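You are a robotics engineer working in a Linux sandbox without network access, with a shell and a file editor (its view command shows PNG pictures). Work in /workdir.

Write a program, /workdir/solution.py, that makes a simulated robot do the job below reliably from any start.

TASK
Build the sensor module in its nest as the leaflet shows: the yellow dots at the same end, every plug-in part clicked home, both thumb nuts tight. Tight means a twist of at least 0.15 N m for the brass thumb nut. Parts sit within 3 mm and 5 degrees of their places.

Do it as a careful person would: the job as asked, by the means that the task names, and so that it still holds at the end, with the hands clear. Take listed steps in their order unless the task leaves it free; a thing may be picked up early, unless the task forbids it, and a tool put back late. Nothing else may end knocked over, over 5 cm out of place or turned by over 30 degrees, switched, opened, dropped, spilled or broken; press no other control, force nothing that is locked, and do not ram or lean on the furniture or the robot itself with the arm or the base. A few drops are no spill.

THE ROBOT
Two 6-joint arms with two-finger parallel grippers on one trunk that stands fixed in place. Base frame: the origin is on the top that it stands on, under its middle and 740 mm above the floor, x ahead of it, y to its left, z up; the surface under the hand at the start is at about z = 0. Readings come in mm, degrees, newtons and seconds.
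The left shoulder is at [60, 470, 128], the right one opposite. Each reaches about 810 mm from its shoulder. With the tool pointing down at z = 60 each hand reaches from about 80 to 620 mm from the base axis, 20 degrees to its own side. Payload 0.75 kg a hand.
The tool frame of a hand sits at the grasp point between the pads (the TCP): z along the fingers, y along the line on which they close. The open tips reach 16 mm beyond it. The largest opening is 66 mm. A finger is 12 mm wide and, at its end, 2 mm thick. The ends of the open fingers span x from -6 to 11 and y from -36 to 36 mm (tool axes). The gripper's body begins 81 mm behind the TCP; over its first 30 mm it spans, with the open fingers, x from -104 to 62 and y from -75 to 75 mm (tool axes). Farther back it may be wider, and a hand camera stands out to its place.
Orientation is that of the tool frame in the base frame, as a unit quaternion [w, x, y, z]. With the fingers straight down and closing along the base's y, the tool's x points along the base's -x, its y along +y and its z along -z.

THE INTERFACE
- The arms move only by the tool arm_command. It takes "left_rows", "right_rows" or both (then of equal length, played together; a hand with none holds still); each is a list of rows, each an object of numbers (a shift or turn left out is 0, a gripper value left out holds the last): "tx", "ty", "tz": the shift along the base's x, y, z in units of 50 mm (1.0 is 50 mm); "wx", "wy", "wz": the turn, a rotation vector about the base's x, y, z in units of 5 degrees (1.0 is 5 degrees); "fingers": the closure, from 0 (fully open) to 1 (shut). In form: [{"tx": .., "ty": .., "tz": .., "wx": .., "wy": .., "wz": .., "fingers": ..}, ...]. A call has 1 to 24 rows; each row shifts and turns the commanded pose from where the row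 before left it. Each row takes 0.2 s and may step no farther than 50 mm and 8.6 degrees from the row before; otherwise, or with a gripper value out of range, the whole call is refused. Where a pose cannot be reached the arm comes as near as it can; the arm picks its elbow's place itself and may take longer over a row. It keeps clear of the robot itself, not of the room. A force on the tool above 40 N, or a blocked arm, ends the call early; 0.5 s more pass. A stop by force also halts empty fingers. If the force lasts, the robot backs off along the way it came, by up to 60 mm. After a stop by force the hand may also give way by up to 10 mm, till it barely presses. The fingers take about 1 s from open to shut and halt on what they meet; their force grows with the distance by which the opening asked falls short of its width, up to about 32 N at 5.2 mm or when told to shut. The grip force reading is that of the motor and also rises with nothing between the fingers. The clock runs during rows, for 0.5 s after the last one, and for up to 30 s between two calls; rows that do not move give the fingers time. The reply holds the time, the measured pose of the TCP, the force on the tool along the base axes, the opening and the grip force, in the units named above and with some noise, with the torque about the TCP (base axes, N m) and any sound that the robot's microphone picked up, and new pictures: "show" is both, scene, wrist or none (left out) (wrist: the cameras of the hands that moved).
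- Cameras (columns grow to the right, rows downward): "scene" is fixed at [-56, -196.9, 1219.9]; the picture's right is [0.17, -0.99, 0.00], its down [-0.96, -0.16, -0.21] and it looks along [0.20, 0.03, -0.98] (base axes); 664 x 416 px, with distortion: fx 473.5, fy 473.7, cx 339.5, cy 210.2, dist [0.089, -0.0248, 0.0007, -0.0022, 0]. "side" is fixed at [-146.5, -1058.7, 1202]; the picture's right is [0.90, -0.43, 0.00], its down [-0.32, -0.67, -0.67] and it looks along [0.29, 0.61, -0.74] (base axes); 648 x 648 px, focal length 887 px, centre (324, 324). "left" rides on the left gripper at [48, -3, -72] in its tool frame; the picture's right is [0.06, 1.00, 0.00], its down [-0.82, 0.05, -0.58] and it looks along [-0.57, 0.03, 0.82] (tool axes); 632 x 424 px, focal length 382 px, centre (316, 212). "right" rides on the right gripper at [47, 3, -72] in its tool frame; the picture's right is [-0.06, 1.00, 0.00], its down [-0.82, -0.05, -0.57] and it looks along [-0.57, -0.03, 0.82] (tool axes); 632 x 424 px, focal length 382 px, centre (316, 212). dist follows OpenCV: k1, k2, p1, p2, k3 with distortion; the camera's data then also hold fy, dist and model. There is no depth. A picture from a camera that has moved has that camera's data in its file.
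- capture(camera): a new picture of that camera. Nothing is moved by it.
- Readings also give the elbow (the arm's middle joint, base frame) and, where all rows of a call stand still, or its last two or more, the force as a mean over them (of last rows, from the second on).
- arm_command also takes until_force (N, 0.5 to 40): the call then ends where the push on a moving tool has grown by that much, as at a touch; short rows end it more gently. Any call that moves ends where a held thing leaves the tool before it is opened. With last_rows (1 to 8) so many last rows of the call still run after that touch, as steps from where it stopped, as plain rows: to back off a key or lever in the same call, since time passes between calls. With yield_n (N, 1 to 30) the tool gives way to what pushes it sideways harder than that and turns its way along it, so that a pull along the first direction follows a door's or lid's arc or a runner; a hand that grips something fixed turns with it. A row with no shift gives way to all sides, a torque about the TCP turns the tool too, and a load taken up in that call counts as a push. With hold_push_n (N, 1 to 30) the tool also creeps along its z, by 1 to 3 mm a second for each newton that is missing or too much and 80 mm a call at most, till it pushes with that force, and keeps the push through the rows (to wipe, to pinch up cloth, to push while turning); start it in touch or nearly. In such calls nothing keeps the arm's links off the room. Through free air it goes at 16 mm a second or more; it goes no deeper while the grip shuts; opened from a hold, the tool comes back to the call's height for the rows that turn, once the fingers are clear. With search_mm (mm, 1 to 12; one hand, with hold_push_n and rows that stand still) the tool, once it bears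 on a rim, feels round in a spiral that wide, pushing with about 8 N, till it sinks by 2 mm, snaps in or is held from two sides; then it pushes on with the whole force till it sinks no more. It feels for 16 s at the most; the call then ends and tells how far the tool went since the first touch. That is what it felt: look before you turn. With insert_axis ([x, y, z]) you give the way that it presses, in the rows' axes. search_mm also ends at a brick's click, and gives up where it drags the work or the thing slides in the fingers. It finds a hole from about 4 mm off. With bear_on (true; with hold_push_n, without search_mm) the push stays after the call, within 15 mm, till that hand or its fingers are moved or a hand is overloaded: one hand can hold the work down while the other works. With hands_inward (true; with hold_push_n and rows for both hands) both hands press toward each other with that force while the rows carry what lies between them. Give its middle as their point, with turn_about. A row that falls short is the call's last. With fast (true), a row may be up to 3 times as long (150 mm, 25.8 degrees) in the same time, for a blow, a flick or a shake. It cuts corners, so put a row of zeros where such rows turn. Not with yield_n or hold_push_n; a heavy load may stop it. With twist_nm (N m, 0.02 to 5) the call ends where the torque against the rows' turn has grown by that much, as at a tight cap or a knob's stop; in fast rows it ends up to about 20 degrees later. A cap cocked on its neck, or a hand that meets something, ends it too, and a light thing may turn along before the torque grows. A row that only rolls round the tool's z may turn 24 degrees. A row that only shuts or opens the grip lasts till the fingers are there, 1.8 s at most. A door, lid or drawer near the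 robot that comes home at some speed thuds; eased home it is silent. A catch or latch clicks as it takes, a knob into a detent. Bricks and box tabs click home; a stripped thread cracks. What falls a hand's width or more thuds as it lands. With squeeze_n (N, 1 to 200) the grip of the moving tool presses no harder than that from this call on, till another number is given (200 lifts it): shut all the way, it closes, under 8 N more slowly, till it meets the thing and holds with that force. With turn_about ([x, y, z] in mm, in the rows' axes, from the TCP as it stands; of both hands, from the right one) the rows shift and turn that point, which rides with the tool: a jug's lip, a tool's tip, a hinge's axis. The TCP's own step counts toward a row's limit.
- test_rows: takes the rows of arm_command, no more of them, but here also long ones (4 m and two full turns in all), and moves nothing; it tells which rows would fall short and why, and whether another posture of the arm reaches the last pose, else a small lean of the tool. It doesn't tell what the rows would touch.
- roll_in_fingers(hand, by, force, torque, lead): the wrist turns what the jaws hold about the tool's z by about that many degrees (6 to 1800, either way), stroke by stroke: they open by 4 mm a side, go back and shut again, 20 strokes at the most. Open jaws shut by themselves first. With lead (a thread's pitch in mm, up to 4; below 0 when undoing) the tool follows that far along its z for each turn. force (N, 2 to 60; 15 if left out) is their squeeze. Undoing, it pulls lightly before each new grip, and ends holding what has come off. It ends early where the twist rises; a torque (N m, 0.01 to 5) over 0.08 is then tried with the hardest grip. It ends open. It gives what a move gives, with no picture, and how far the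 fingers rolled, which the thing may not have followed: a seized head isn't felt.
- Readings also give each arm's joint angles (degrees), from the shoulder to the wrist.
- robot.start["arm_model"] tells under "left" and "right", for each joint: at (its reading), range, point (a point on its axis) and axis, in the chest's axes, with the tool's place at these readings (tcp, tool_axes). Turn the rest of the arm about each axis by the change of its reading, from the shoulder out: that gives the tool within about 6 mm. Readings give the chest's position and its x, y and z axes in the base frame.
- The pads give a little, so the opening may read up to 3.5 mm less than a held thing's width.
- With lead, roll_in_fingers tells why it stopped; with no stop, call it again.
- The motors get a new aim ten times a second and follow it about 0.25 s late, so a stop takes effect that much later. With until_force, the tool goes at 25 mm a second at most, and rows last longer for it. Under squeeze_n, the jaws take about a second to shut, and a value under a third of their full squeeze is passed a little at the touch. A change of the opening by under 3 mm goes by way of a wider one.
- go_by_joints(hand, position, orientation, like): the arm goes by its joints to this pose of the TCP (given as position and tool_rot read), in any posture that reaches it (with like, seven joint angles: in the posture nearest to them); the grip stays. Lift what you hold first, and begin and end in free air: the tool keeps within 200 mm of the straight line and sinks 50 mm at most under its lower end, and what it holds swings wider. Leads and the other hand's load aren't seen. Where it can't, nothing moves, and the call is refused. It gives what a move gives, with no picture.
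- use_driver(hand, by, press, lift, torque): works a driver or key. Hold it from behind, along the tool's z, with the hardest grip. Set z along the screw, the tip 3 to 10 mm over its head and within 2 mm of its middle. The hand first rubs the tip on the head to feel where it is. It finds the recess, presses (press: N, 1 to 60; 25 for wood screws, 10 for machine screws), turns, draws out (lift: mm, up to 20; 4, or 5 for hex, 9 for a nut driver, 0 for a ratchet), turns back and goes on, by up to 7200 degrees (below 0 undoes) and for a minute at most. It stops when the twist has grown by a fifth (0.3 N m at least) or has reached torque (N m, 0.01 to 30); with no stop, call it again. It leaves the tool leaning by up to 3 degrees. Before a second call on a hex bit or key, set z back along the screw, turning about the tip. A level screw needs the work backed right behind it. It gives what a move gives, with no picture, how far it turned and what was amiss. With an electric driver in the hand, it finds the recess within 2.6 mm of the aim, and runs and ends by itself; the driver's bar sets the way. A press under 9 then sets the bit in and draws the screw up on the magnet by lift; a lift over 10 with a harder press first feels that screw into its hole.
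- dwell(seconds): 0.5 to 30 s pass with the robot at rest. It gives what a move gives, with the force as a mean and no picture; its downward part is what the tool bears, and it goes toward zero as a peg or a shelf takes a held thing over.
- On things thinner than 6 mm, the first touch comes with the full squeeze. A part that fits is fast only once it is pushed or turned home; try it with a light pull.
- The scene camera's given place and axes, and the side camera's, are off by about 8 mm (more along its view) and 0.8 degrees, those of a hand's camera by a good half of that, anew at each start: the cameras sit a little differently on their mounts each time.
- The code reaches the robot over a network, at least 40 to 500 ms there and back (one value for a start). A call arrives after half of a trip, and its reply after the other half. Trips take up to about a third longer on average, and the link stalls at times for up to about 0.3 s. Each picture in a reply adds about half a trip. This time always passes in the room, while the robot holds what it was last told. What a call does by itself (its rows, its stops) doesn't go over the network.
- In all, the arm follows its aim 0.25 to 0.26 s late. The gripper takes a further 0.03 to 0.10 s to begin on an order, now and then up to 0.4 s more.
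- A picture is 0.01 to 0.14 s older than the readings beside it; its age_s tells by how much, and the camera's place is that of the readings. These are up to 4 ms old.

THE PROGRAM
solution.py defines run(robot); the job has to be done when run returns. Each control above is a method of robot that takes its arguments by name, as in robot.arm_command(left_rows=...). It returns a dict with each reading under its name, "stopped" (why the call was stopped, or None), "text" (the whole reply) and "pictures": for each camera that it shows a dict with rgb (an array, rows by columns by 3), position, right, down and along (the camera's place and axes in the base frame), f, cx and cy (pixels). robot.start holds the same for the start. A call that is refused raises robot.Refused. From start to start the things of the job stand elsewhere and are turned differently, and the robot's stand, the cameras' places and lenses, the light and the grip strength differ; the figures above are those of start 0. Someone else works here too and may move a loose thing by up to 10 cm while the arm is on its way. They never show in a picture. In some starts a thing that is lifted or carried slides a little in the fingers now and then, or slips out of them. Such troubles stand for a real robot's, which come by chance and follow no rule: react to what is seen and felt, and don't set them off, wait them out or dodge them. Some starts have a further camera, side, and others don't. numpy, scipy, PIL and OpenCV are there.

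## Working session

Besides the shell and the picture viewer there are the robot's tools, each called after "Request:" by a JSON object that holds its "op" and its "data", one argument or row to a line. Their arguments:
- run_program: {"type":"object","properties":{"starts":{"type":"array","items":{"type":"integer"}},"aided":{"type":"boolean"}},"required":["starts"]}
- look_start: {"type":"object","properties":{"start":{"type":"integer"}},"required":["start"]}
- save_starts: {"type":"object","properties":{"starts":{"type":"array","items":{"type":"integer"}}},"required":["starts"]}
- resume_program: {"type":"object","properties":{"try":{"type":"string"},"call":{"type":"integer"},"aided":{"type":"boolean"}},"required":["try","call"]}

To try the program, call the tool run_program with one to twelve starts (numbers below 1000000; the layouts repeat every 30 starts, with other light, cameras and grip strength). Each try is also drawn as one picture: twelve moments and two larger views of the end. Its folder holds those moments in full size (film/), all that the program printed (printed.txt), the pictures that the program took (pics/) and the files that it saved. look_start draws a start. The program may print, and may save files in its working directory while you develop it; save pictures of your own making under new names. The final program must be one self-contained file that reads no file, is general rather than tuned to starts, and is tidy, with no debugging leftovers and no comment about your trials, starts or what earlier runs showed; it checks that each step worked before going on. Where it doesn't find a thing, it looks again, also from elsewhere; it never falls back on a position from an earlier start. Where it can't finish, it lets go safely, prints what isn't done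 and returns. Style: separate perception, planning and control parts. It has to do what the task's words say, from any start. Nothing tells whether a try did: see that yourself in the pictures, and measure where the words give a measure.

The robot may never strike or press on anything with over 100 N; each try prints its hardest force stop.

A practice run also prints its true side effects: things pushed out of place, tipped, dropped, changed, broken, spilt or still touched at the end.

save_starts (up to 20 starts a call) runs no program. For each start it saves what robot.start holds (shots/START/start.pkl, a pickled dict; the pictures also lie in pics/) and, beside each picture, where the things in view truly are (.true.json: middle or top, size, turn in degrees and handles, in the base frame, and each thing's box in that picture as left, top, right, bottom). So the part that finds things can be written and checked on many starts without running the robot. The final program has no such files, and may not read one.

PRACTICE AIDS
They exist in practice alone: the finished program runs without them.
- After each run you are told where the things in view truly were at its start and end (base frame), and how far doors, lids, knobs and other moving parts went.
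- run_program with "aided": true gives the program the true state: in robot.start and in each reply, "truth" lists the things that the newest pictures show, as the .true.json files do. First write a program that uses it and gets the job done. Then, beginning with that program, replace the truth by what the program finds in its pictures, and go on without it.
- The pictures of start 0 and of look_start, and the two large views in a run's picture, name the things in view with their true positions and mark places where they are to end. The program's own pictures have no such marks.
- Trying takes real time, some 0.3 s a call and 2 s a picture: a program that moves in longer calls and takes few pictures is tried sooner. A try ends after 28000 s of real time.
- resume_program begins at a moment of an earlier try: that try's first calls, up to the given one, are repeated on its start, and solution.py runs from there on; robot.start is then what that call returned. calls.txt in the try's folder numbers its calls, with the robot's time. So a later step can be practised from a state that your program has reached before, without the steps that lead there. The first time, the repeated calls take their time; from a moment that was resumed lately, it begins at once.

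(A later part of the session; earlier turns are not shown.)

```bash
cd /workdir && wc -l src/*.py && cat dev/cfg.py && cat mk.sh
```

```text
   100 src/a_geometry.py
   122 src/b1_solid.py
   151 src/b2_models.py
   215 src/c1_fit.py
    99 src/c2_hand.py
   113 src/c3_layout.py
    38 src/c4_calibration.py
   160 src/c5_parts.py
    62 src/c5b_held.py
    67 src/c6_bench.py
    84 src/d1_kinematics.py
   155 src/d2_clearance.py
   250 src/d3_grasps.py
   164 src/e1_arm.py
   194 src/f1_look.py
   131 src/f2_handle.py
   211 src/f3_fit.py
    95 src/g_job.py
  2411 total
RESUME={}
STEPS=lambda s,S:s
LIMIT=7
SOFT=(38,)
#!/bin/bash
cd /workdir; python3 - "$@" <<'P'
import sys,glob
parts=[open(f).read().rstrip('\n') for f in sorted(glob.glob('src/*.py'))+sys.argv[1:]]
open('solution.py','w').write('\n\n\n'.join(parts)+'\n')
compile(open('solution.py').read(),'s','exec')
P
```

```bash
cd /workdir && cat src/f3_fit.py src/g_job.py
```

```text
# =============================================================================
# Control: putting parts in their seats
# =============================================================================

TIGHT = 0.15
LONG_STROKE, SHORT_STROKE, STROKES_TO_SEAT = 64.0, 40.0, 36
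WIDE_GRIP, LIGHT_GRIP, FULL_GRIP = fingers_row(NUT_WIDTH + 6), fingers_row(NUT_WIDTH - 3.5), fingers_row(0)
# where to try for a seat, from the place that the picture gives: along and across the module
TRIALS = ((0, 0), (0, 0), (1.5, 0), (-1.5, 0), (0, 1.5), (0, -1.5), (3, 0), (-3, 0))
# parts that hide their seats when held, and from how high the empty hand looks at those beforehand
HIDING = {"board": 70, "cover": 80, "nut": 45}
MOST_LEAN, UNSNAPPED = 3.8, 3.0


def height_over(arm, home):
    return arm.tool[2, 3] - home[2, 3]


def distance_aside(arm, home):
    return norm((arm.tool - home)[:2, 3])


def plumb(arm, home, height):
    """The pose at a height over `home`, but sideways where the tool is now."""
    return shifted(home, (arm.tool - home)[:3, 3] * [1, 1, 0] + Z * height)


class Fitter(Handler):
    """Puts the held part in its seat; `home` is always the tool's pose with the part seated."""

    def fit_base(self, shot, seat, spread, reaches):
        """Fits the thing that takes a part, about that part's seat."""
        base = self.bench.built_in(seat.on)
        others = self.bench.things + ([] if self.held is None else [self.held.at(shot.tool @ self.grasp)])
        return fit_thing(shot.view(), base, spread, others, pose((base.frame @ seat.frame)[:3, 3]), reaches)

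    def sight(self, shot, seat):
        """The pose of a seat as it shows in a picture."""
        fit = self.fit_base(shot, seat, (2, 2, 1, 0.4, 0.4, 0.6), (16, 8, 4))
        if fit.support < 0.2:
            raise Setback(f"the place of the {seat.kind} isn't seen")
        return fit.frame @ seat.frame

    def line_up(self, shot, move, seat):
        """Finds `home`, if the part still sits so in the fingers that it can be put in."""
        seated = self.tool_for(self.bench.built_in(seat.on).frame @ seat.frame, shot.tool)
        astray = difference(seated, move.give.tool)
        if norm(astray[3:]) > 20 or astray[2] < -4 \
                or self.terrain().room(shifted(seated, Z * 2), move.give.width, move.give.width + 4) < 0:
            raise Setback(f"the {seat.kind} has shifted too far in the fingers")
        return self.tool_for(move.goal, shot.tool)

    def enter(self, arm, home, seat):
        """Lowers the part; where it bears on a rim, rubs it lightly in a spiral. Tells if it went in."""
        plugged = seat.on == "board"
        deep, inside = max(seat.entry - 9, 0 if plugged else -1), seat.entry - (2.8 if plugged else 4.8)
        self.reach(arm, shifted(home, Z * np.clip(height_over(arm, home), seat.entry + 1, seat.entry + 2.5)))
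        arm.trace([(shifted(home, Z * height), 0) for height in np.linspace(seat.entry, deep, 4)])
        if height_over(arm, home) > inside:
            centre, radius = plumb(arm, home, height_over(arm, home) - 1.5), 2.2 if plugged else 3.0
            spiral = [shifted(centre, radius * min(0.3 + k / 10, 1) * turn(Z * 45 * k)[:, 0]) for k in range(17)]
            arm.trace([(tool, 1.0) for tool in [*spiral, centre]] + [(plumb(arm, home, deep), 0)] * 2)
        if not self.still_holding():
            raise Setback(f"the {seat.kind} has slipped")
        return height_over(arm, home) < inside and distance_aside(arm, home) < 4.3

    def press(self, arm, home):
        """Presses the part into its socket harder and harder, till it snaps; not hard if it stays as high as the rim."""
        start = plumb(arm, home, 0)
        for force in (4, 7, 10, 13, 17):
            if "snap" in arm.heard or distance_aside(arm, start) > 3 or force > 10 and height_over(arm, home) > 4.4:
                break
            tool = shifted(start, Z * (height_over(arm, home) - 1.5))
            arm.trace([(tool, force - 1.5), (tool, force)])
        arm.step(arm.tool, free=False)

    def lower(self, arm, home):
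        """Slides the part down its posts or studs; tells if it got to their foot, and not beside them."""
        for _ in range(4):
            arm.trace([(plumb(arm, home, height), 0) for height in np.linspace(height_over(arm, home), -2, 4)[1:]])
            if height_over(arm, home) < 2.5:
                break
        return height_over(arm, home) < 3.6 and distance_aside(arm, home) < 4.3

    def caught(self, arm, seat, before):
        """Lifts the part a little; if the board rises with it, the socket has a grip on it and it is set down again."""
        if arm.command is None:
            arm.anchor()
        low = arm.tool
        arm.travel([arm.solve(shifted(low, Z * 5.5))], stride=8, rest=1, look=True)
        was, now = ((self.fit_base(shot, seat, (3, 3, 4, 1, 2, 1), (20, 10, 6, 4)).frame @ seat.frame)[2, 3]
                    for shot in (before, arm.shot()))
        if now > was + 2.2:
            arm.trace([(plumb(arm, low, 2), 0), (plumb(arm, low, -0.5), 0)])
        return now > was + 2.2

    def put_in(self, arm, home, seat, shot):
        """One attempt to get the held part into its seat, so that it may be let go."""
        arm.heard = ""
        if seat.on != "board":
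            return self.enter(arm, home, seat) and self.lower(arm, home)
        with contextlib.suppress(Setback):
            self.enter(arm, home, seat)
            self.press(arm, home)
        return "snap" in arm.heard or self.caught(arm, seat, shot)

    def install(self, move, seat):
        """Seats the held part, lets go and makes sure that it is there."""
        arm, thing, base = move.give.arm, self.held, self.bench.built_in(seat.on)
        shot = self.carry(arm, shifted(self.tool_for(move.goal, move.give.tool), Z * (seat.entry + 12)))
        for aside in TRIALS:
            self.check_grasp(shot)
            if seat.kind not in HIDING:
                move.goal = self.sight(shot, seat)
            home = shifted(self.line_up(shot, move, seat), base.frame[:3, :2] @ aside)
            if self.put_in(arm, home, seat, shot):
                break
            arm.travel([arm.solve(plumb(arm, home, seat.entry + 12))], stride=8, rest=1, look=True)
            shot = arm.shot()
        else:
            raise Setback(f"the {seat.kind} doesn't go in")
        self.let_go(arm, move.give.opening)
        if seat.on == "board":
            self.secure(move.give, thing, seat)
        else:
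            self.confirm(arm.shot(), thing, nearest_likeness(thing.kind, move.goal, thing.frame))
        self.count_in(thing, seat)

    def confirm(self, shot, thing, goal):
        """Makes sure by a picture that a part is in its seat."""
        fit = fit_thing(shot.view(), thing.at(goal), (2, 2, 1, 1.5, 1.5, 2), self.bench.without(thing))
        miss = difference(fit.frame @ pose(thing.solid.middle), goal @ pose(thing.solid.middle))
        if fit.support < 0.2 or norm(miss[:2]) > 4 or miss[2] > 3:
            raise Setback(f"the {thing.kind} doesn't sit right")

    def secure(self, hold, thing, seat):
        """Looks at a part in its socket; while it leans or hasn't snapped in, grips it anew, rights it and presses."""
        arm, planned = hold.arm, self.bench.built_in(seat.on).frame @ seat.frame
        for vigour in (1.0, 1.5, 2.0):
            shot, snapped = arm.shot(), "snap" in arm.heard
            goal, proud = self.sight(shot, seat), Z * (0 if snapped else UNSNAPPED)
            thing.frame = shifted(goal, proud)
            lean = lean_in_socket(shot.view(), thing, self.bench.without(thing))
            if snapped and abs(lean) < MOST_LEAN:
                return
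            pivot, home = thing.frame @ pose(Z * NOSE / 2), goal @ inverse(planned) @ hold.tool
            self.reach(arm, shifted(home, proud), 0.7, 2)
            arm.grip(0.0)
            rocks = [pivot @ pose(rotation=turn(Y * -lean * vigour * share)) @ inverse(pivot) for share in (0.5, 1, 1)]
            arm.trace([(rock @ arm.tool, 3.0) for rock in rocks])
            self.press(arm, rocks[-1] @ home)
            self.lift_off(arm, hold.opening)
        if "snap" not in arm.heard:
            raise LookupError(f"the {thing.kind} doesn't click home")

    def count_in(self, thing, seat):
        """Notes a part as built in."""
        base = self.bench.built_in(seat.on)
        self.held, self.hold.arm.heard = None, ""
        self.bench.loose = [other for other in self.bench.loose if other is not thing]
        if seat.kind == "cover":
            self.bench.built = [Thing("module", base.frame)]
        elif seat.on == "board":
            base.solid = Solid(base.solid.pieces + moved(thing.solid.pieces, seat.frame[:3, 3]))
        else:
            self.bench.built.append(Thing(thing.kind, base.frame @ seat.frame))

    def tighten(self, seat):
        """Runs a nut down its stud, then turns it with a full grip until its twist has twice stopped the hand."""
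        while seat.stops < 2:
            arm, tool = self.straddle(seat)
            self.run_down(arm, tool, seat)
            self.pull_up(arm, tool, seat)
            self.free_hand()
        self.bench.built[-1].frame[2, 3] = NUT_SEAT

    def straddle(self, seat):
        """Puts the open fingers of a hand round the nut on a stud; returns the arm and its tool's pose."""
        module = self.bench.built_in(seat.on).frame
        place = (module @ seat.frame)[:3, 3]
        arms = sorted(self.arms, key=lambda arm: arm is not self.active)
        arm, tool = screwing_pose(arms, place, place - module[:3, 3])
        self.hover(arm, shifted(tool, Z * 45), opening=NUT_WIDTH + 10, rest=1, look=True)
        tool = shifted(tool, (self.sight(arm.shot(), seat)[:3, 3] - place) * [1, 1, 0])
        self.reach(arm, shifted(tool, Z * 20), 0.8, 2)
        self.reach(arm, tool, 0.7, 2)
        return arm, tool

    def run_down(self, arm, tool, seat):
        """Makes those of the light strokes that are still to be made."""
        while seat.strokes < STROKES_TO_SEAT:
            seat.strokes += 2
            arm.play([row for _ in range(2) for row in (
                WIDE_GRIP, *arm.rewind_rows(tool, -LONG_STROKE / 2), STILL, LIGHT_GRIP, *arm.roll_rows(LONG_STROKE), STILL)])
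            if arm.width < NUT_WIDTH - 3.4:
                raise Setback("the fingers lost the nut")

    def pull_up(self, arm, tool, seat):
        """Turns the nut till its twist stops the hand; as that eases the hand back, firm strokes follow."""
        def regrip():
            return [WIDE_GRIP, *arm.rewind_rows(tool @ pose(-2.5 * X), -SHORT_STROKE / 2), STILL, STILL, FULL_GRIP]

        for _ in range(20):
            arm.play(regrip())
            if arm.wring(SHORT_STROKE, TIGHT):
                break
        else:
            raise Setback("the nut doesn't get tight")
        seat.stops += 1
        for _ in range(2):
            arm.play([*regrip(), *arm.roll_rows(0.8 * SHORT_STROKE, 12.0), STILL])
# =============================================================================
# The job
# =============================================================================

class Job(Fitter):
    def __init__(self, robot):
        super().__init__(robot)
        self.steps = leaflet_steps()

    def plan(self, thing, takes, seat, straight=True):
        terrain = self.terrain(thing)
        goal = self.bench.built_in(seat.on).frame @ seat.frame
        return plan_move(self.arms, thing.kind, takes, goal, terrain, free_spots(self.bench, terrain), straight)

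    def bring(self, thing, seat, failed):
        """Brings a part to its seat, by way of the bench where it must be grasped anew."""
        for _ in range(4):
            takes = holds(self.arms, thing, self.terrain(thing))
            for key, hold in takes.items():
                hold.cost += 4.0 * sum(key[:2] == other[:2] and abs(wrapped(key[2] - other[2])) < 7 for other in failed)
            move = self.plan(thing, takes, seat)
            if move.final and seat.kind in HIDING:
                self.hover(move.give.arm, shifted(move.give.tool, Z * HIDING[seat.kind]), opening=OPEN, rest=1, look=True)
                move.goal = self.sight(move.give.arm.shot(), seat)
            failed.append(move.take.key)
            self.take(thing, move.take)
            failed.pop()
            if move.final:
                return self.install(move, seat)
            thing = self.put_down(move)
        raise Setback(f"the {thing.kind} doesn't come to rest as planned")

    def recover(self, seat):
        """Leaves the working hand empty and free; a part that it still holds goes back on the bench."""
        for last_resort in (False, False, True):
            with contextlib.suppress(Setback, self.robot.Refused):
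                self.free_hand()
                if self.held is not None and last_resort:
                    self.set_down()
                elif self.held is not None:
                    self.put_down(self.plan(self.held, {self.hold.key: self.hold}, seat, straight=False), checked=False)
                return
        raise LookupError("the hand can't be freed")

    def fill(self, seat):
        """Does one step of the leaflet, trying again after setbacks."""
        failed, awkward = [], []
        for _ in range(10):
            self.active.heard = ""
            try:
                thing = self.find(seat.kind, awkward)
                awkward.append(thing.middle)
                return self.bring(thing, seat, failed)
            except (Setback, self.robot.Refused) as setback:
                print(f"{seat.kind}: {setback}")
                if seat.on == "board" and "snap" in self.active.heard:
                    self.count_in(thing, seat)
                    return self.recover(seat)
                self.recover(seat)
        raise LookupError(f"the {seat.kind} can't be put in")

    def fasten(self, seat):
        """Tightens a nut that is on its stud, trying again after setbacks."""
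        for _ in range(5):
            try:
                return self.tighten(seat)
            except (Setback, self.robot.Refused) as setback:
                print(f"nut: {setback}")
                self.recover(seat)
        raise LookupError("the nut can't be tightened")

    def build(self):
        self.survey()
        while self.steps:
            self.fill(self.steps[0])
            if self.steps[0].kind == "nut":
                self.fasten(self.steps[0])
            self.steps.pop(0)

    def finish(self):
        """Takes the hands clear of the work."""
        with contextlib.suppress(Setback, self.robot.Refused):
            self.free_hand()
            if self.held is not None:
                self.set_down()
            self.fly(self.active, stance(self.active, *PARKED), opening=OPEN)


def run(robot):
    job = Job(robot)
    try:
        job.build()
    except (LookupError, Setback) as trouble:
        print(f"Stopped: {trouble}. Not done: {', '.join(seat.kind for seat in job.steps)}.")
    job.finish()
```

```bash
cd /workdir && cat src/e1_arm.py src/f1_look.py src/f2_handle.py
```

```text
# =============================================================================
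# Control: one arm
# =============================================================================

ROW_KEYS, ROW_UNITS = ("tx", "ty", "tz", "wx", "wy", "wz"), np.array([50.0, 50, 50, 5, 5, 5])
STILL = {"tx": 0.0}


def fingers_row(opening):
    return {"fingers": 1 - min(opening, OPEN) / OPEN}


def rotation_of(quaternion):
    return Rotation.from_quat(np.roll(quaternion, -1)).as_matrix()


class Arm:
    """Moves an arm by its true joint angles, making up for its sag and its joints' friction."""

    SAG = np.array([0, -0.16, -0.095, -0.8, -0.8, 0])
    SAG_BASE = np.array([0, -0.27, 0, 0, 0, 0])
    FRICTION = np.array([0.15, 0.3, 0.35, 0.13, 0.18, 0.15])
    FRICTION_UNDER_LOAD = np.array([0, 0.11, 0, 0, 0, 0])
    STIFFNESS = np.array([0.75, 4.6, 4.0, 0.18, 0.65, 0.18])

    def __init__(self, robot, side):
        self.robot, self.side = robot, side
        self.kinematics = Kinematics(robot.start, side)
        self.offsets, self.bias = np.zeros(6), np.zeros(6)
        self.command, self.gain, self.heard = None, np.ones(3, np.float32), ""
        self.take(robot.start)
        self.given_mount = self.mount = inverse(self.read_pose()) @ camera_frame(self.reply["pictures"][side])

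    def take(self, reply):
        """Keeps a reply's readings; the tool's place is read more finely than the joints are."""
        self.reply, self.width = reply, reply[self.side + "_width"]
        joints = np.array(reply[self.side + "_joint angles"])[JOINTS]
        levers = self.kinematics.jacobian(joints)[:3]
        miss = reply[self.side + "_position"] - self.kinematics.forward(joints)[:3, 3]
        self.reading = joints + levers.T @ np.linalg.solve(levers @ levers.T + 3 * np.eye(3), miss)

    def read_pose(self):
        return pose(self.reply[self.side + "_position"], rotation_of(self.reply[self.side + "_tool_rot"]))

    @property
    def joints(self):
        return self.reading + self.offsets

    @property
    def tool(self):
        return self.kinematics.forward(self.joints)

    def solve(self, tool):
        joints = self.kinematics.solve(tool, reserve=0.0)
        if joints is None:
            raise Setback(f"the {self.side} arm can't reach {tool[:3, 3].round()}")
        return joints

    def shot(self):
        """The newest picture of the hand's camera."""
        if self.side not in (self.reply.get("pictures") or {}):
            self.play([STILL], look=True)
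        return Shot(self, self.reply["pictures"][self.side], self.reading, self.width)

    def anchor(self):
        """Gives the arm a commanded pose that is known here; the hand must be in free air."""
        command = self.aim(self.joints, 0)
        target = self.kinematics.forward(command)
        orientation = np.roll(Rotation.from_matrix(target[:3, :3]).as_quat(), 1)
        self.take(self.robot.go_by_joints(hand=self.side, position=target[:3, 3].tolist(),
                                          orientation=orientation.tolist(), like=self.reply[self.side + "_joint angles"]))
        self.command, self.bias = command, np.zeros(6)

    def aim(self, joints, ways, force=None):
        """The command that brings the joints there, moving the given ways and exerting a force."""
        weight = self.kinematics.weight(joints)
        command = joints - self.offsets + self.bias + self.SAG_BASE + self.SAG * weight
        if force is not None:
            torques = np.degrees(self.kinematics.jacobian(joints)[:3].T @ force) / 1000
            command = command + torques / self.STIFFNESS
        return command + ways * (self.FRICTION + self.FRICTION_UNDER_LOAD * np.abs(weight))

    def rows_to(self, commands, stride):
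        rows, last = [], self.command
        for command in commands:
            for count in itertools.count(1):
                frames = [self.kinematics.forward(joints) for joints in np.linspace(last, command, count + 1)]
                steps = [difference(after, before) for before, after in zip(frames, frames[1:])]
                if all(norm(step[:3]) <= stride and norm(step[3:]) <= 8.4 for step in steps):
                    break
            rows += [dict(zip(ROW_KEYS, (step / ROW_UNITS).tolist())) for step in steps]
            last = command
        return rows

    def play(self, rows, look=False, **options):
        """Plays rows and notes what is heard meanwhile."""
        for first in range(0, len(rows), 24):
            show = "wrist" if look and first + 24 >= len(rows) else "none"
            self.take(self.robot.arm_command(**{self.side + "_rows": rows[first:first + 24]}, show=show, **options))
            self.heard += "".join(line for line in self.reply["text"].splitlines() if line.startswith("heard"))
            if self.reply["stopped"] or "out of reach" in self.reply["text"]:
                self.command = None
                raise Setback(f"the {self.side} arm stopped: {self.reply['stopped'] or 'out of reach'}")

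    def send(self, commands, opening=None, stride=48.0, rest=0, **options):
        rows = self.rows_to(commands, stride) + [STILL] * rest
        if opening is not None:
            rows[0] = {**rows[0], **fingers_row(opening)}
        self.command = commands[-1]
        self.play(rows, **options)

    def travel(self, path, **options):
        """Follows a path of joint angles."""
        self.bias = np.zeros(6)
        ways = np.sign(np.diff([self.joints, *path], axis=0))
        self.send([self.aim(joints, way) for joints, way in zip(path, ways)], **options)

    def step(self, target, force=None, free=True, **options):
        """A short, exact move: joints that are there already get their command midway in their friction."""
        joints = self.solve(target)
        ways = np.sign(joints - self.joints) * (np.abs(joints - self.joints) > 0.03)
        middle = (self.joints + joints) / 2
        self.send([self.aim(middle, ways, force), self.aim(joints, ways, force)], **options)
        self.bias += 0.5 * free * np.abs(ways) * (joints - self.joints).clip(-0.5, 0.5)

    def trace(self, stations, **options):
        """Leads the tool through poses, a row for each, pressing down with the force given for each."""
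        path = [self.joints] + [self.solve(tool) for tool, _ in stations]
        ways, commands = np.zeros(6), []
        for before, joints, (_, force) in zip(path, path[1:], stations):
            ways = np.where(np.abs(joints - before) > 0.03, np.sign(joints - before), ways)
            commands.append(self.aim(joints, ways, -Z * force))
        self.send(commands, **options)

    def roll_rows(self, angle, stride=23.5):
        """Rows that turn the hand about its own axis and nothing else."""
        count = int(abs(angle) / stride) + 1
        axis = self.kinematics.forward(self.reading if self.command is None else self.command)[:3, 2]
        if self.command is not None:
            self.command = self.command + np.r_[np.zeros(5), angle * self.kinematics.signs[5]]
        return [dict(zip(ROW_KEYS[3:], (axis * angle / count / ROW_UNITS[3:]).tolist()))] * count

    def rewind_rows(self, tool, angle):
        """Rows that roll the hand to an angle from a pose; they centre it there anew if its command is known."""
        if self.command is None:
            return self.roll_rows(wrapped(heading(self.tool[:3, 0]) - heading(tool[:3, 0])) + angle)
        joints = self.solve(tool)
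        command = self.aim(joints, 0.5 * np.sign(joints - self.joints))
        roll, command[5] = (command[5] - self.command[5]) * self.kinematics.signs[5], self.command[5]
        rows, self.command = self.rows_to([command], 48.0), command
        return rows + self.roll_rows(roll + angle)

    def wring(self, angle, torque):
        """Turns the hand slowly about its own axis; tells whether the torque against it grew by so much."""
        try:
            self.play(self.roll_rows(angle, 6.0), twist_nm=torque)
        except Setback:
            if "torque grew" not in self.reply["text"]:
                raise
            return True
        return False

    def grip(self, opening, **options):
        self.play([fingers_row(opening)], **options)
# =============================================================================
# Control: moving over the bench and looking at it
# =============================================================================

NOTHING = np.zeros((0, 3))
# the camera's distance from the waist, its bearing (outward is positive), its height and the tool's lean
PARKED = (210, 25, 380, -10)
SWEEP = ((150, 40, 380, -16), (250, 22, 385, -12), (250, -8, 385, -12), (150, -22, 380, -16),
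         (270, -38, 380, -12), (290, -66, 375, -12), (150, -85, 380, -16))


def stance(arm, radius, bearing, height, lean):
    shoulder = arm.kinematics.shoulder
    bearing *= np.sign(shoulder[1])
    rotation = tool_down(bearing, lean)
    eye = shoulder * [1, 1, 0] + radius * turn(Z * bearing)[:, 0] + height * Z
    return arm.solve(pose(eye - rotation @ arm.given_mount[:3, 3], rotation))


class Mover:
    """Leads one arm at a time over the bench while the other waits out of the way."""

    def __init__(self, robot):
        self.robot = robot
        self.arms = [Arm(robot, side) for side in ("left", "right")]
        self.bench = Bench(self.arms)
        self.active = None

    def terrain(self, *without):
        return Terrain(self.bench.without(*without), self.bench.clutter)

    def use(self, arm):
        """Makes this the working arm."""
        if self.active is not None and self.active is not arm:
            self.fly(self.active, stance(self.active, *PARKED))
        self.active = arm

    def fly(self, arm, joints, then=(), terrain=None, carried=NOTHING, **options):
        """Lifts the hand and takes it by a free way to a raised posture, and on from there."""
        if arm.command is None:
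            arm.anchor()
        raised = overhead(arm.kinematics, arm.tool, carried)
        path = [raised] * 2 if arm.kinematics.forward(raised)[2, 3] > arm.tool[2, 3] + 3 else []
        path += route(arm.kinematics, raised, joints, terrain or self.terrain(), carried)
        arm.travel(path + list(then), **options)

    def hover(self, arm, tool, carried=NOTHING, **options):
        """Brings the hand down to a pose from straight above it."""
        self.use(arm)
        above = overhead(arm.kinematics, tool, carried, 15.0)
        self.fly(arm, above, [above, arm.solve(tool)], carried=carried, **options)

    def look_at(self, target, distance, arms=None, **wishes):
        """A picture of a place by the first of the arms that can look at it, or None."""
        terrain = self.terrain()
        arms = arms or sorted(self.arms, key=lambda arm: norm(target - arm.kinematics.shoulder) - 120 * (arm is self.active))
        for arm in arms:
            joints = viewpoint(arm, np.asarray(target, float), distance, terrain, **wishes)
            if joints is not None:
                self.use(arm)
                self.fly(arm, joints, terrain=terrain, opening=OPEN, rest=1, look=True)
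                return arm.shot()
        return None

    def sweep(self, arm, more=0):
        """Pictures of an arm's side of the bench from high above."""
        shots = []
        self.use(arm)
        self.fly(arm, stance(arm, *PARKED), opening=OPEN)
        for radius, bearing, height, lean in SWEEP:
            arm.travel([stance(arm, radius, bearing + more, height, lean)], rest=1, look=True)
            shots.append(arm.shot())
        return shots

    def find_nest(self):
        """Sweeps the bench till the nest shows; returns all pictures, the nest's fit and the picture that gave it."""
        shots = []
        for more in (0, 12, -12):
            for arm in self.arms:
                shots += self.sweep(arm, more)
                calibrate_camera(arm, shots[-len(SWEEP):])
            views = [shot.view() for shot in shots]
            fit, view = find_large("nest", views)
            if fit.support > 0.3:
                return shots, fit, shots[views.index(view)]
        raise LookupError("the nest isn't to be seen")

    def survey(self):
        """Gets to know the cameras, the joints' zeros and where everything lies."""
        for arm in self.arms:
            arm.anchor()
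            arm.travel([stance(arm, *PARKED)])
        shots, fit, shot = self.find_nest()
        calibration = Calibration(self.arms)
        calibration.add(shot, fit)
        calibration.solve()
        self.calibrate(calibration, shots)
        views = [shot.view() for shot in shots]
        for kind in ("tray", "board", "cover"):
            self.bench.note_large(kind, views)
        self.bench.note_ground(views)
        self.bench.note_parts(views)

    def calibrate(self, calibration, shots):
        """Adds views of the nest, with the wrists turned this way and that."""
        def take_in(shot):
            view, nest = shot.view(), Thing("nest", calibration.nest)
            if angle_between(view.eye - nest.middle, Z) < 48 and coverage(view, nest) > 0.5:
                fit = locate(view, nest, reach=90)
                if fit.support > 0.45:
                    calibration.add(shot, fit)
                    calibration.solve()

        for shot in shots:
            take_in(shot)
        for arm in self.arms[::-1]:
            near_end = np.sign((arm.kinematics.shoulder - calibration.nest[:3, 3]) @ calibration.nest[:3, 0])
            for along, distance, spin in ((40, 330, 0), (0, 300, 90), (50, 290, -90)):
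                shot = self.look_at(apply(calibration.nest, (near_end * along, 0, 20)), distance, [arm], spin=spin)
                if shot is not None:
                    take_in(shot)
                    shots.append(shot)
        for arm in self.arms:
            arm.kinematics.limits += arm.offsets[:, None]
        self.bench.fixtures.append(Thing("plate", calibration.nest))
        self.bench.built.append(Thing("housing", calibration.nest))

    def inspect(self, thing):
        """Looks at a loose thing from near by; returns it as it is found there, or None."""
        shot = self.look_at(thing.middle, 330 if thing.kind in LARGE else 230)
        self.bench.loose.remove(thing)
        if shot is None:
            return None
        view = shot.view()
        if thing.kind in LARGE:
            fit = locate(view, thing, self.bench.things, 40, (8, 8, 5, 4, 4, 5) if thing.kind == "board" else RESTING)
            self.bench.loose += [thing.at(fit.frame)] if fit.support > 0.35 else []
        for other in self.bench.large:
            if other.kind in ("tray", "mast") and other.distance(thing.middle)[0] < 40:
                fit = fit_thing(view, other, (4, 4, 0.3, 0.1, 0.1, 2), self.bench.things, reaches=(16, 8, 4))
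                other.frame = levelled(fit.frame) if fit.support > 0.3 else other.frame
        self.bench.note_parts([view])
        same = [other for other in self.bench.of_kind(thing.kind) if norm(other.middle - thing.middle) < 25]
        if not same and thing.kind not in LARGE and not any(other.distance(thing.middle)[0] < 3 for other in self.bench.loose):
            fit = fit_thing(view, thing, LEANING, self.bench.things)
            same = [thing.at(fit.frame)] if fit.support > 0.45 else []
            self.bench.loose += same
        return min(same, key=lambda other: norm(other.middle - thing.middle), default=None)

    def look_around(self, kind, place):
        """Looks for a thing that has left a place; tells whether one more of its kind is known now."""
        known, views = len(self.bench.of_kind(kind)), []
        for spin in (0, 90, -90):
            shot = self.look_at(place * [1, 1, 0], 390, spin=spin)
            if shot is not None:
                views.append(shot.view())
                if kind in LARGE:
                    self.bench.note_large(kind, views)
                self.bench.note_parts(views[-1:])
            if len(self.bench.of_kind(kind)) > known:
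                return True
        return False

    def look_everywhere(self, more):
        """Forgets the loose things and finds them anew, also close to the arms' bases and the mast."""
        views = []
        for arm in sorted(self.arms, key=lambda arm: arm is not self.active):
            base = arm.kinematics.shoulder * [1, 1, 0]
            nooks = [base * [1, 0.15, 0], *(base + 120 * turn(Z * (bearing + more))[:, 0] for bearing in (-70, 0, 70))]
            shots = self.sweep(arm, more) + [self.look_at(nook, 330, [arm]) for nook in nooks]
            views += [shot.view() for shot in shots if shot is not None]
        self.bench.loose = self.bench.of_kind("tray")
        for kind in ("tray", "board", "cover"):
            if self.bench.built_in(kind) is None:
                self.bench.note_large(kind, views)
        self.bench.note_parts(views)

    def find(self, kind, awkward=()):
        """A loose thing of a kind, freshly seen from near by; those at awkward places are left for last."""
        def reluctance(thing):
            return thing.doubt + min(thing.seen_from, 1000) / 2000 + sum(norm(thing.middle - place) < 15 for place in awkward)

        for more in (8, -8, None):
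            for _ in range(6):
                if not self.bench.of_kind(kind):
                    break
                thing = min(self.bench.of_kind(kind), key=reluctance)
                found = self.inspect(thing)
                if found is not None:
                    return found
                self.look_around(kind, thing.middle)
            if more is not None:
                self.look_everywhere(more)
        raise LookupError(f"no {kind} is to be seen")
# =============================================================================
# Control: taking parts, carrying them and putting them down
# =============================================================================

class Handler(Mover):
    """Handles one part at a time; `grasp` is the pose of the held part in the tool frame."""

    def __init__(self, robot):
        super().__init__(robot)
        self.held = self.hold = self.grasp = self.imprint = None

    def reach(self, arm, target, tolerance=0.4, tries=3):
        """Steps to a pose until the readings show it; height counts less than the sideways miss."""
        for _ in range(tries):
            arm.step(target)
            miss = difference(target, arm.tool)
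            if norm(miss[:3] * [1, 1, 0.4]) < tolerance and norm(miss[3:]) < 1.5 * tolerance:
                break

    def take(self, thing, hold):
        """Grips a thing and lifts it."""
        arm, way = hold.arm, rising(hold.tool)
        tips = apply(hold.tool, finger_points(hold.width, hold.opening))[:, 2].min()
        top = apply(thing.frame, GRIPS[thing.kind][0][2])[2] + 5 if thing.kind in LARGE else thing.corners[:, 2].max()
        height = max(top, tips + 10) + 10 + 10 * (thing.kind == "cover") - tips
        self.hover(arm, shifted(hold.tool, way * height), opening=hold.opening, rest=1, look=True)
        fit = refit(arm.shot().view(), thing, self.bench.without(thing))
        if fit.support < 0.3:
            raise Setback(f"the {thing.kind} isn't where it was seen")
        if thing.kind != "cover" or norm(thing.at(fit.frame).middle - thing.middle) > 4:
            frame = nearest_likeness(thing.kind, fit.frame, thing.frame)
            hold, thing.frame = replace(hold, tool=frame @ inverse(thing.frame) @ hold.tool), frame
        tool = settled(hold.tool, hold.width, self.terrain(thing))
        self.reach(arm, shifted(tool, way * (height - 6)), 0.8, 2)
        self.reach(arm, tool, 0.7, 2)
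        arm.grip(0.0, look=True)
        if not hold.width - 4.5 < arm.width < hold.width + 2:
            raise Setback(f"the fingers closed to {arm.width:.0f} mm on the {thing.kind}")
        self.held, self.hold, self.grasp = thing, hold, pinched(thing.kind, hold, inverse(arm.tool) @ thing.frame)
        self.bench.loose.remove(thing)
        thing.frame, thing.light = arm.tool @ self.grasp, 1.0 if thing.kind in LARGE else 0.65
        self.imprint = None if thing.kind in LARGE else Imprint(arm.shot(), thing)
        arm.travel([arm.solve(shifted(tool, way * 30))], stride=12, rest=1, look=True)
        self.check_grasp(arm.shot(), refine=True)

    def still_holding(self):
        return self.hold.arm.width > self.hold.width - 4.5

    def check_grasp(self, shot, refine=False):
        """Measures how the part sits in the fingers."""
        thing, tool = self.held, shot.tool
        motion, likeness = self.imprint.follow(shot) if self.imprint else (np.eye(4), 1.0)
        thing.frame = tool @ motion @ self.grasp
        if refine or not self.imprint:
            fit = fit_in_hand(shot, thing, self.bench.things)
            thing.frame, likeness = fit.frame, likeness if self.imprint else fit.support
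        if likeness < 0.2 or not self.still_holding():
            raise Setback(f"the {thing.kind} has slipped")
        self.grasp, self.imprint = inverse(tool) @ thing.frame, self.imprint and Imprint(shot, thing)

    def tool_for(self, goal, like):
        """The tool's pose, near a planned one, that gives the held part a pose."""
        return nearest_likeness(self.held.kind, goal, like @ self.grasp) @ inverse(self.grasp)

    def load(self):
        """Points on the held part, in the tool frame."""
        return apply(self.grasp, spanned(Thing(self.held.kind, np.eye(4))))

    def carry(self, arm, tool):
        """Takes the held part to a pose of the tool and looks."""
        self.hover(arm, tool, self.load(), rest=1, look=True)
        return arm.shot()

    def lift_off(self, arm, opening):
        """Opens the fingers, lifts them off and looks."""
        arm.grip(opening)
        arm.travel([arm.solve(shifted(arm.tool, rising(arm.tool) * 28))], stride=12, rest=1, look=True)

    def let_go(self, arm, opening):
        """Leaves the held thing where it is, as a loose one."""
        thing, self.held = self.held, None
        thing.frame, thing.light = arm.tool @ self.grasp, 1.0
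        self.bench.loose.append(thing)
        self.lift_off(arm, opening)
        return thing

    def tool_on_bench(self, move):
        """The tool's pose that rests the held part on the bench, as nearly in the planned way as the hand can."""
        planned, wanted = move.give.tool, self.tool_for(move.goal, move.give.tool)
        step = difference(wanted, planned)
        tool = stepped(planned, step * min(15 / (norm(step[3:]) + 1e-6), 1))
        lowest = min(apply(tool, self.load())[:, 2].min(),
                     apply(tool, finger_points(move.give.width, move.give.opening))[:, 2].min() - 0.5)
        return shifted(tool, -Z * lowest)

    def put_down(self, move, checked=True):
        """Stands the held part on the bench."""
        arm = move.give.arm
        shot = self.carry(arm, shifted(self.tool_on_bench(move), Z * 22))
        if checked:
            self.check_grasp(shot)
        tool = self.tool_on_bench(move)
        self.reach(arm, shifted(tool, Z * 4), 0.8, 2)
        arm.step(shifted(tool, -Z * 1.5), free=False)
        thing = self.let_go(arm, move.give.opening)
        thing.frame = nearest_likeness(thing.kind, move.goal, thing.frame)
        return thing

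    def set_down(self):
        """Lowers the held part onto whatever is under it, and lets go."""
        arm = self.active
        points = apply(arm.tool, np.vstack([self.load(), finger_points(arm.width, self.hold.opening)]))
        drop = max((points[:, 2] - self.terrain().heights(points)[0]).min(), 0)
        arm.travel([arm.solve(shifted(arm.tool, -Z * drop * share)) for share in (0.5, 1)], stride=12)
        self.let_go(arm, self.hold.opening)

    def free_hand(self):
        """After a setback: lets go of what isn't held properly, notes what has fallen, and lifts the hand."""
        arm = self.active
        if self.held is not None and not self.still_holding():
            thing, self.held = self.held, None
            place = apply(arm.tool @ self.grasp, thing.solid.middle)
            thing.frame, thing.light = shifted(thing.frame, (place - thing.middle) * [1, 1, 0]), 1.0
            thing.frame = shifted(thing.frame, -Z * thing.corners[:, 2].min())
            self.bench.loose.append(thing)
        if self.held is None and arm.width < OPEN - 5:
            arm.grip(arm.width + 8)
        if arm.command is None:
            with contextlib.suppress(Setback):
                arm.play([{"tz": 0.3}] * int(np.clip((150 - arm.tool[2, 3]) / 15, 1, 5)))
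            arm.anchor()
```

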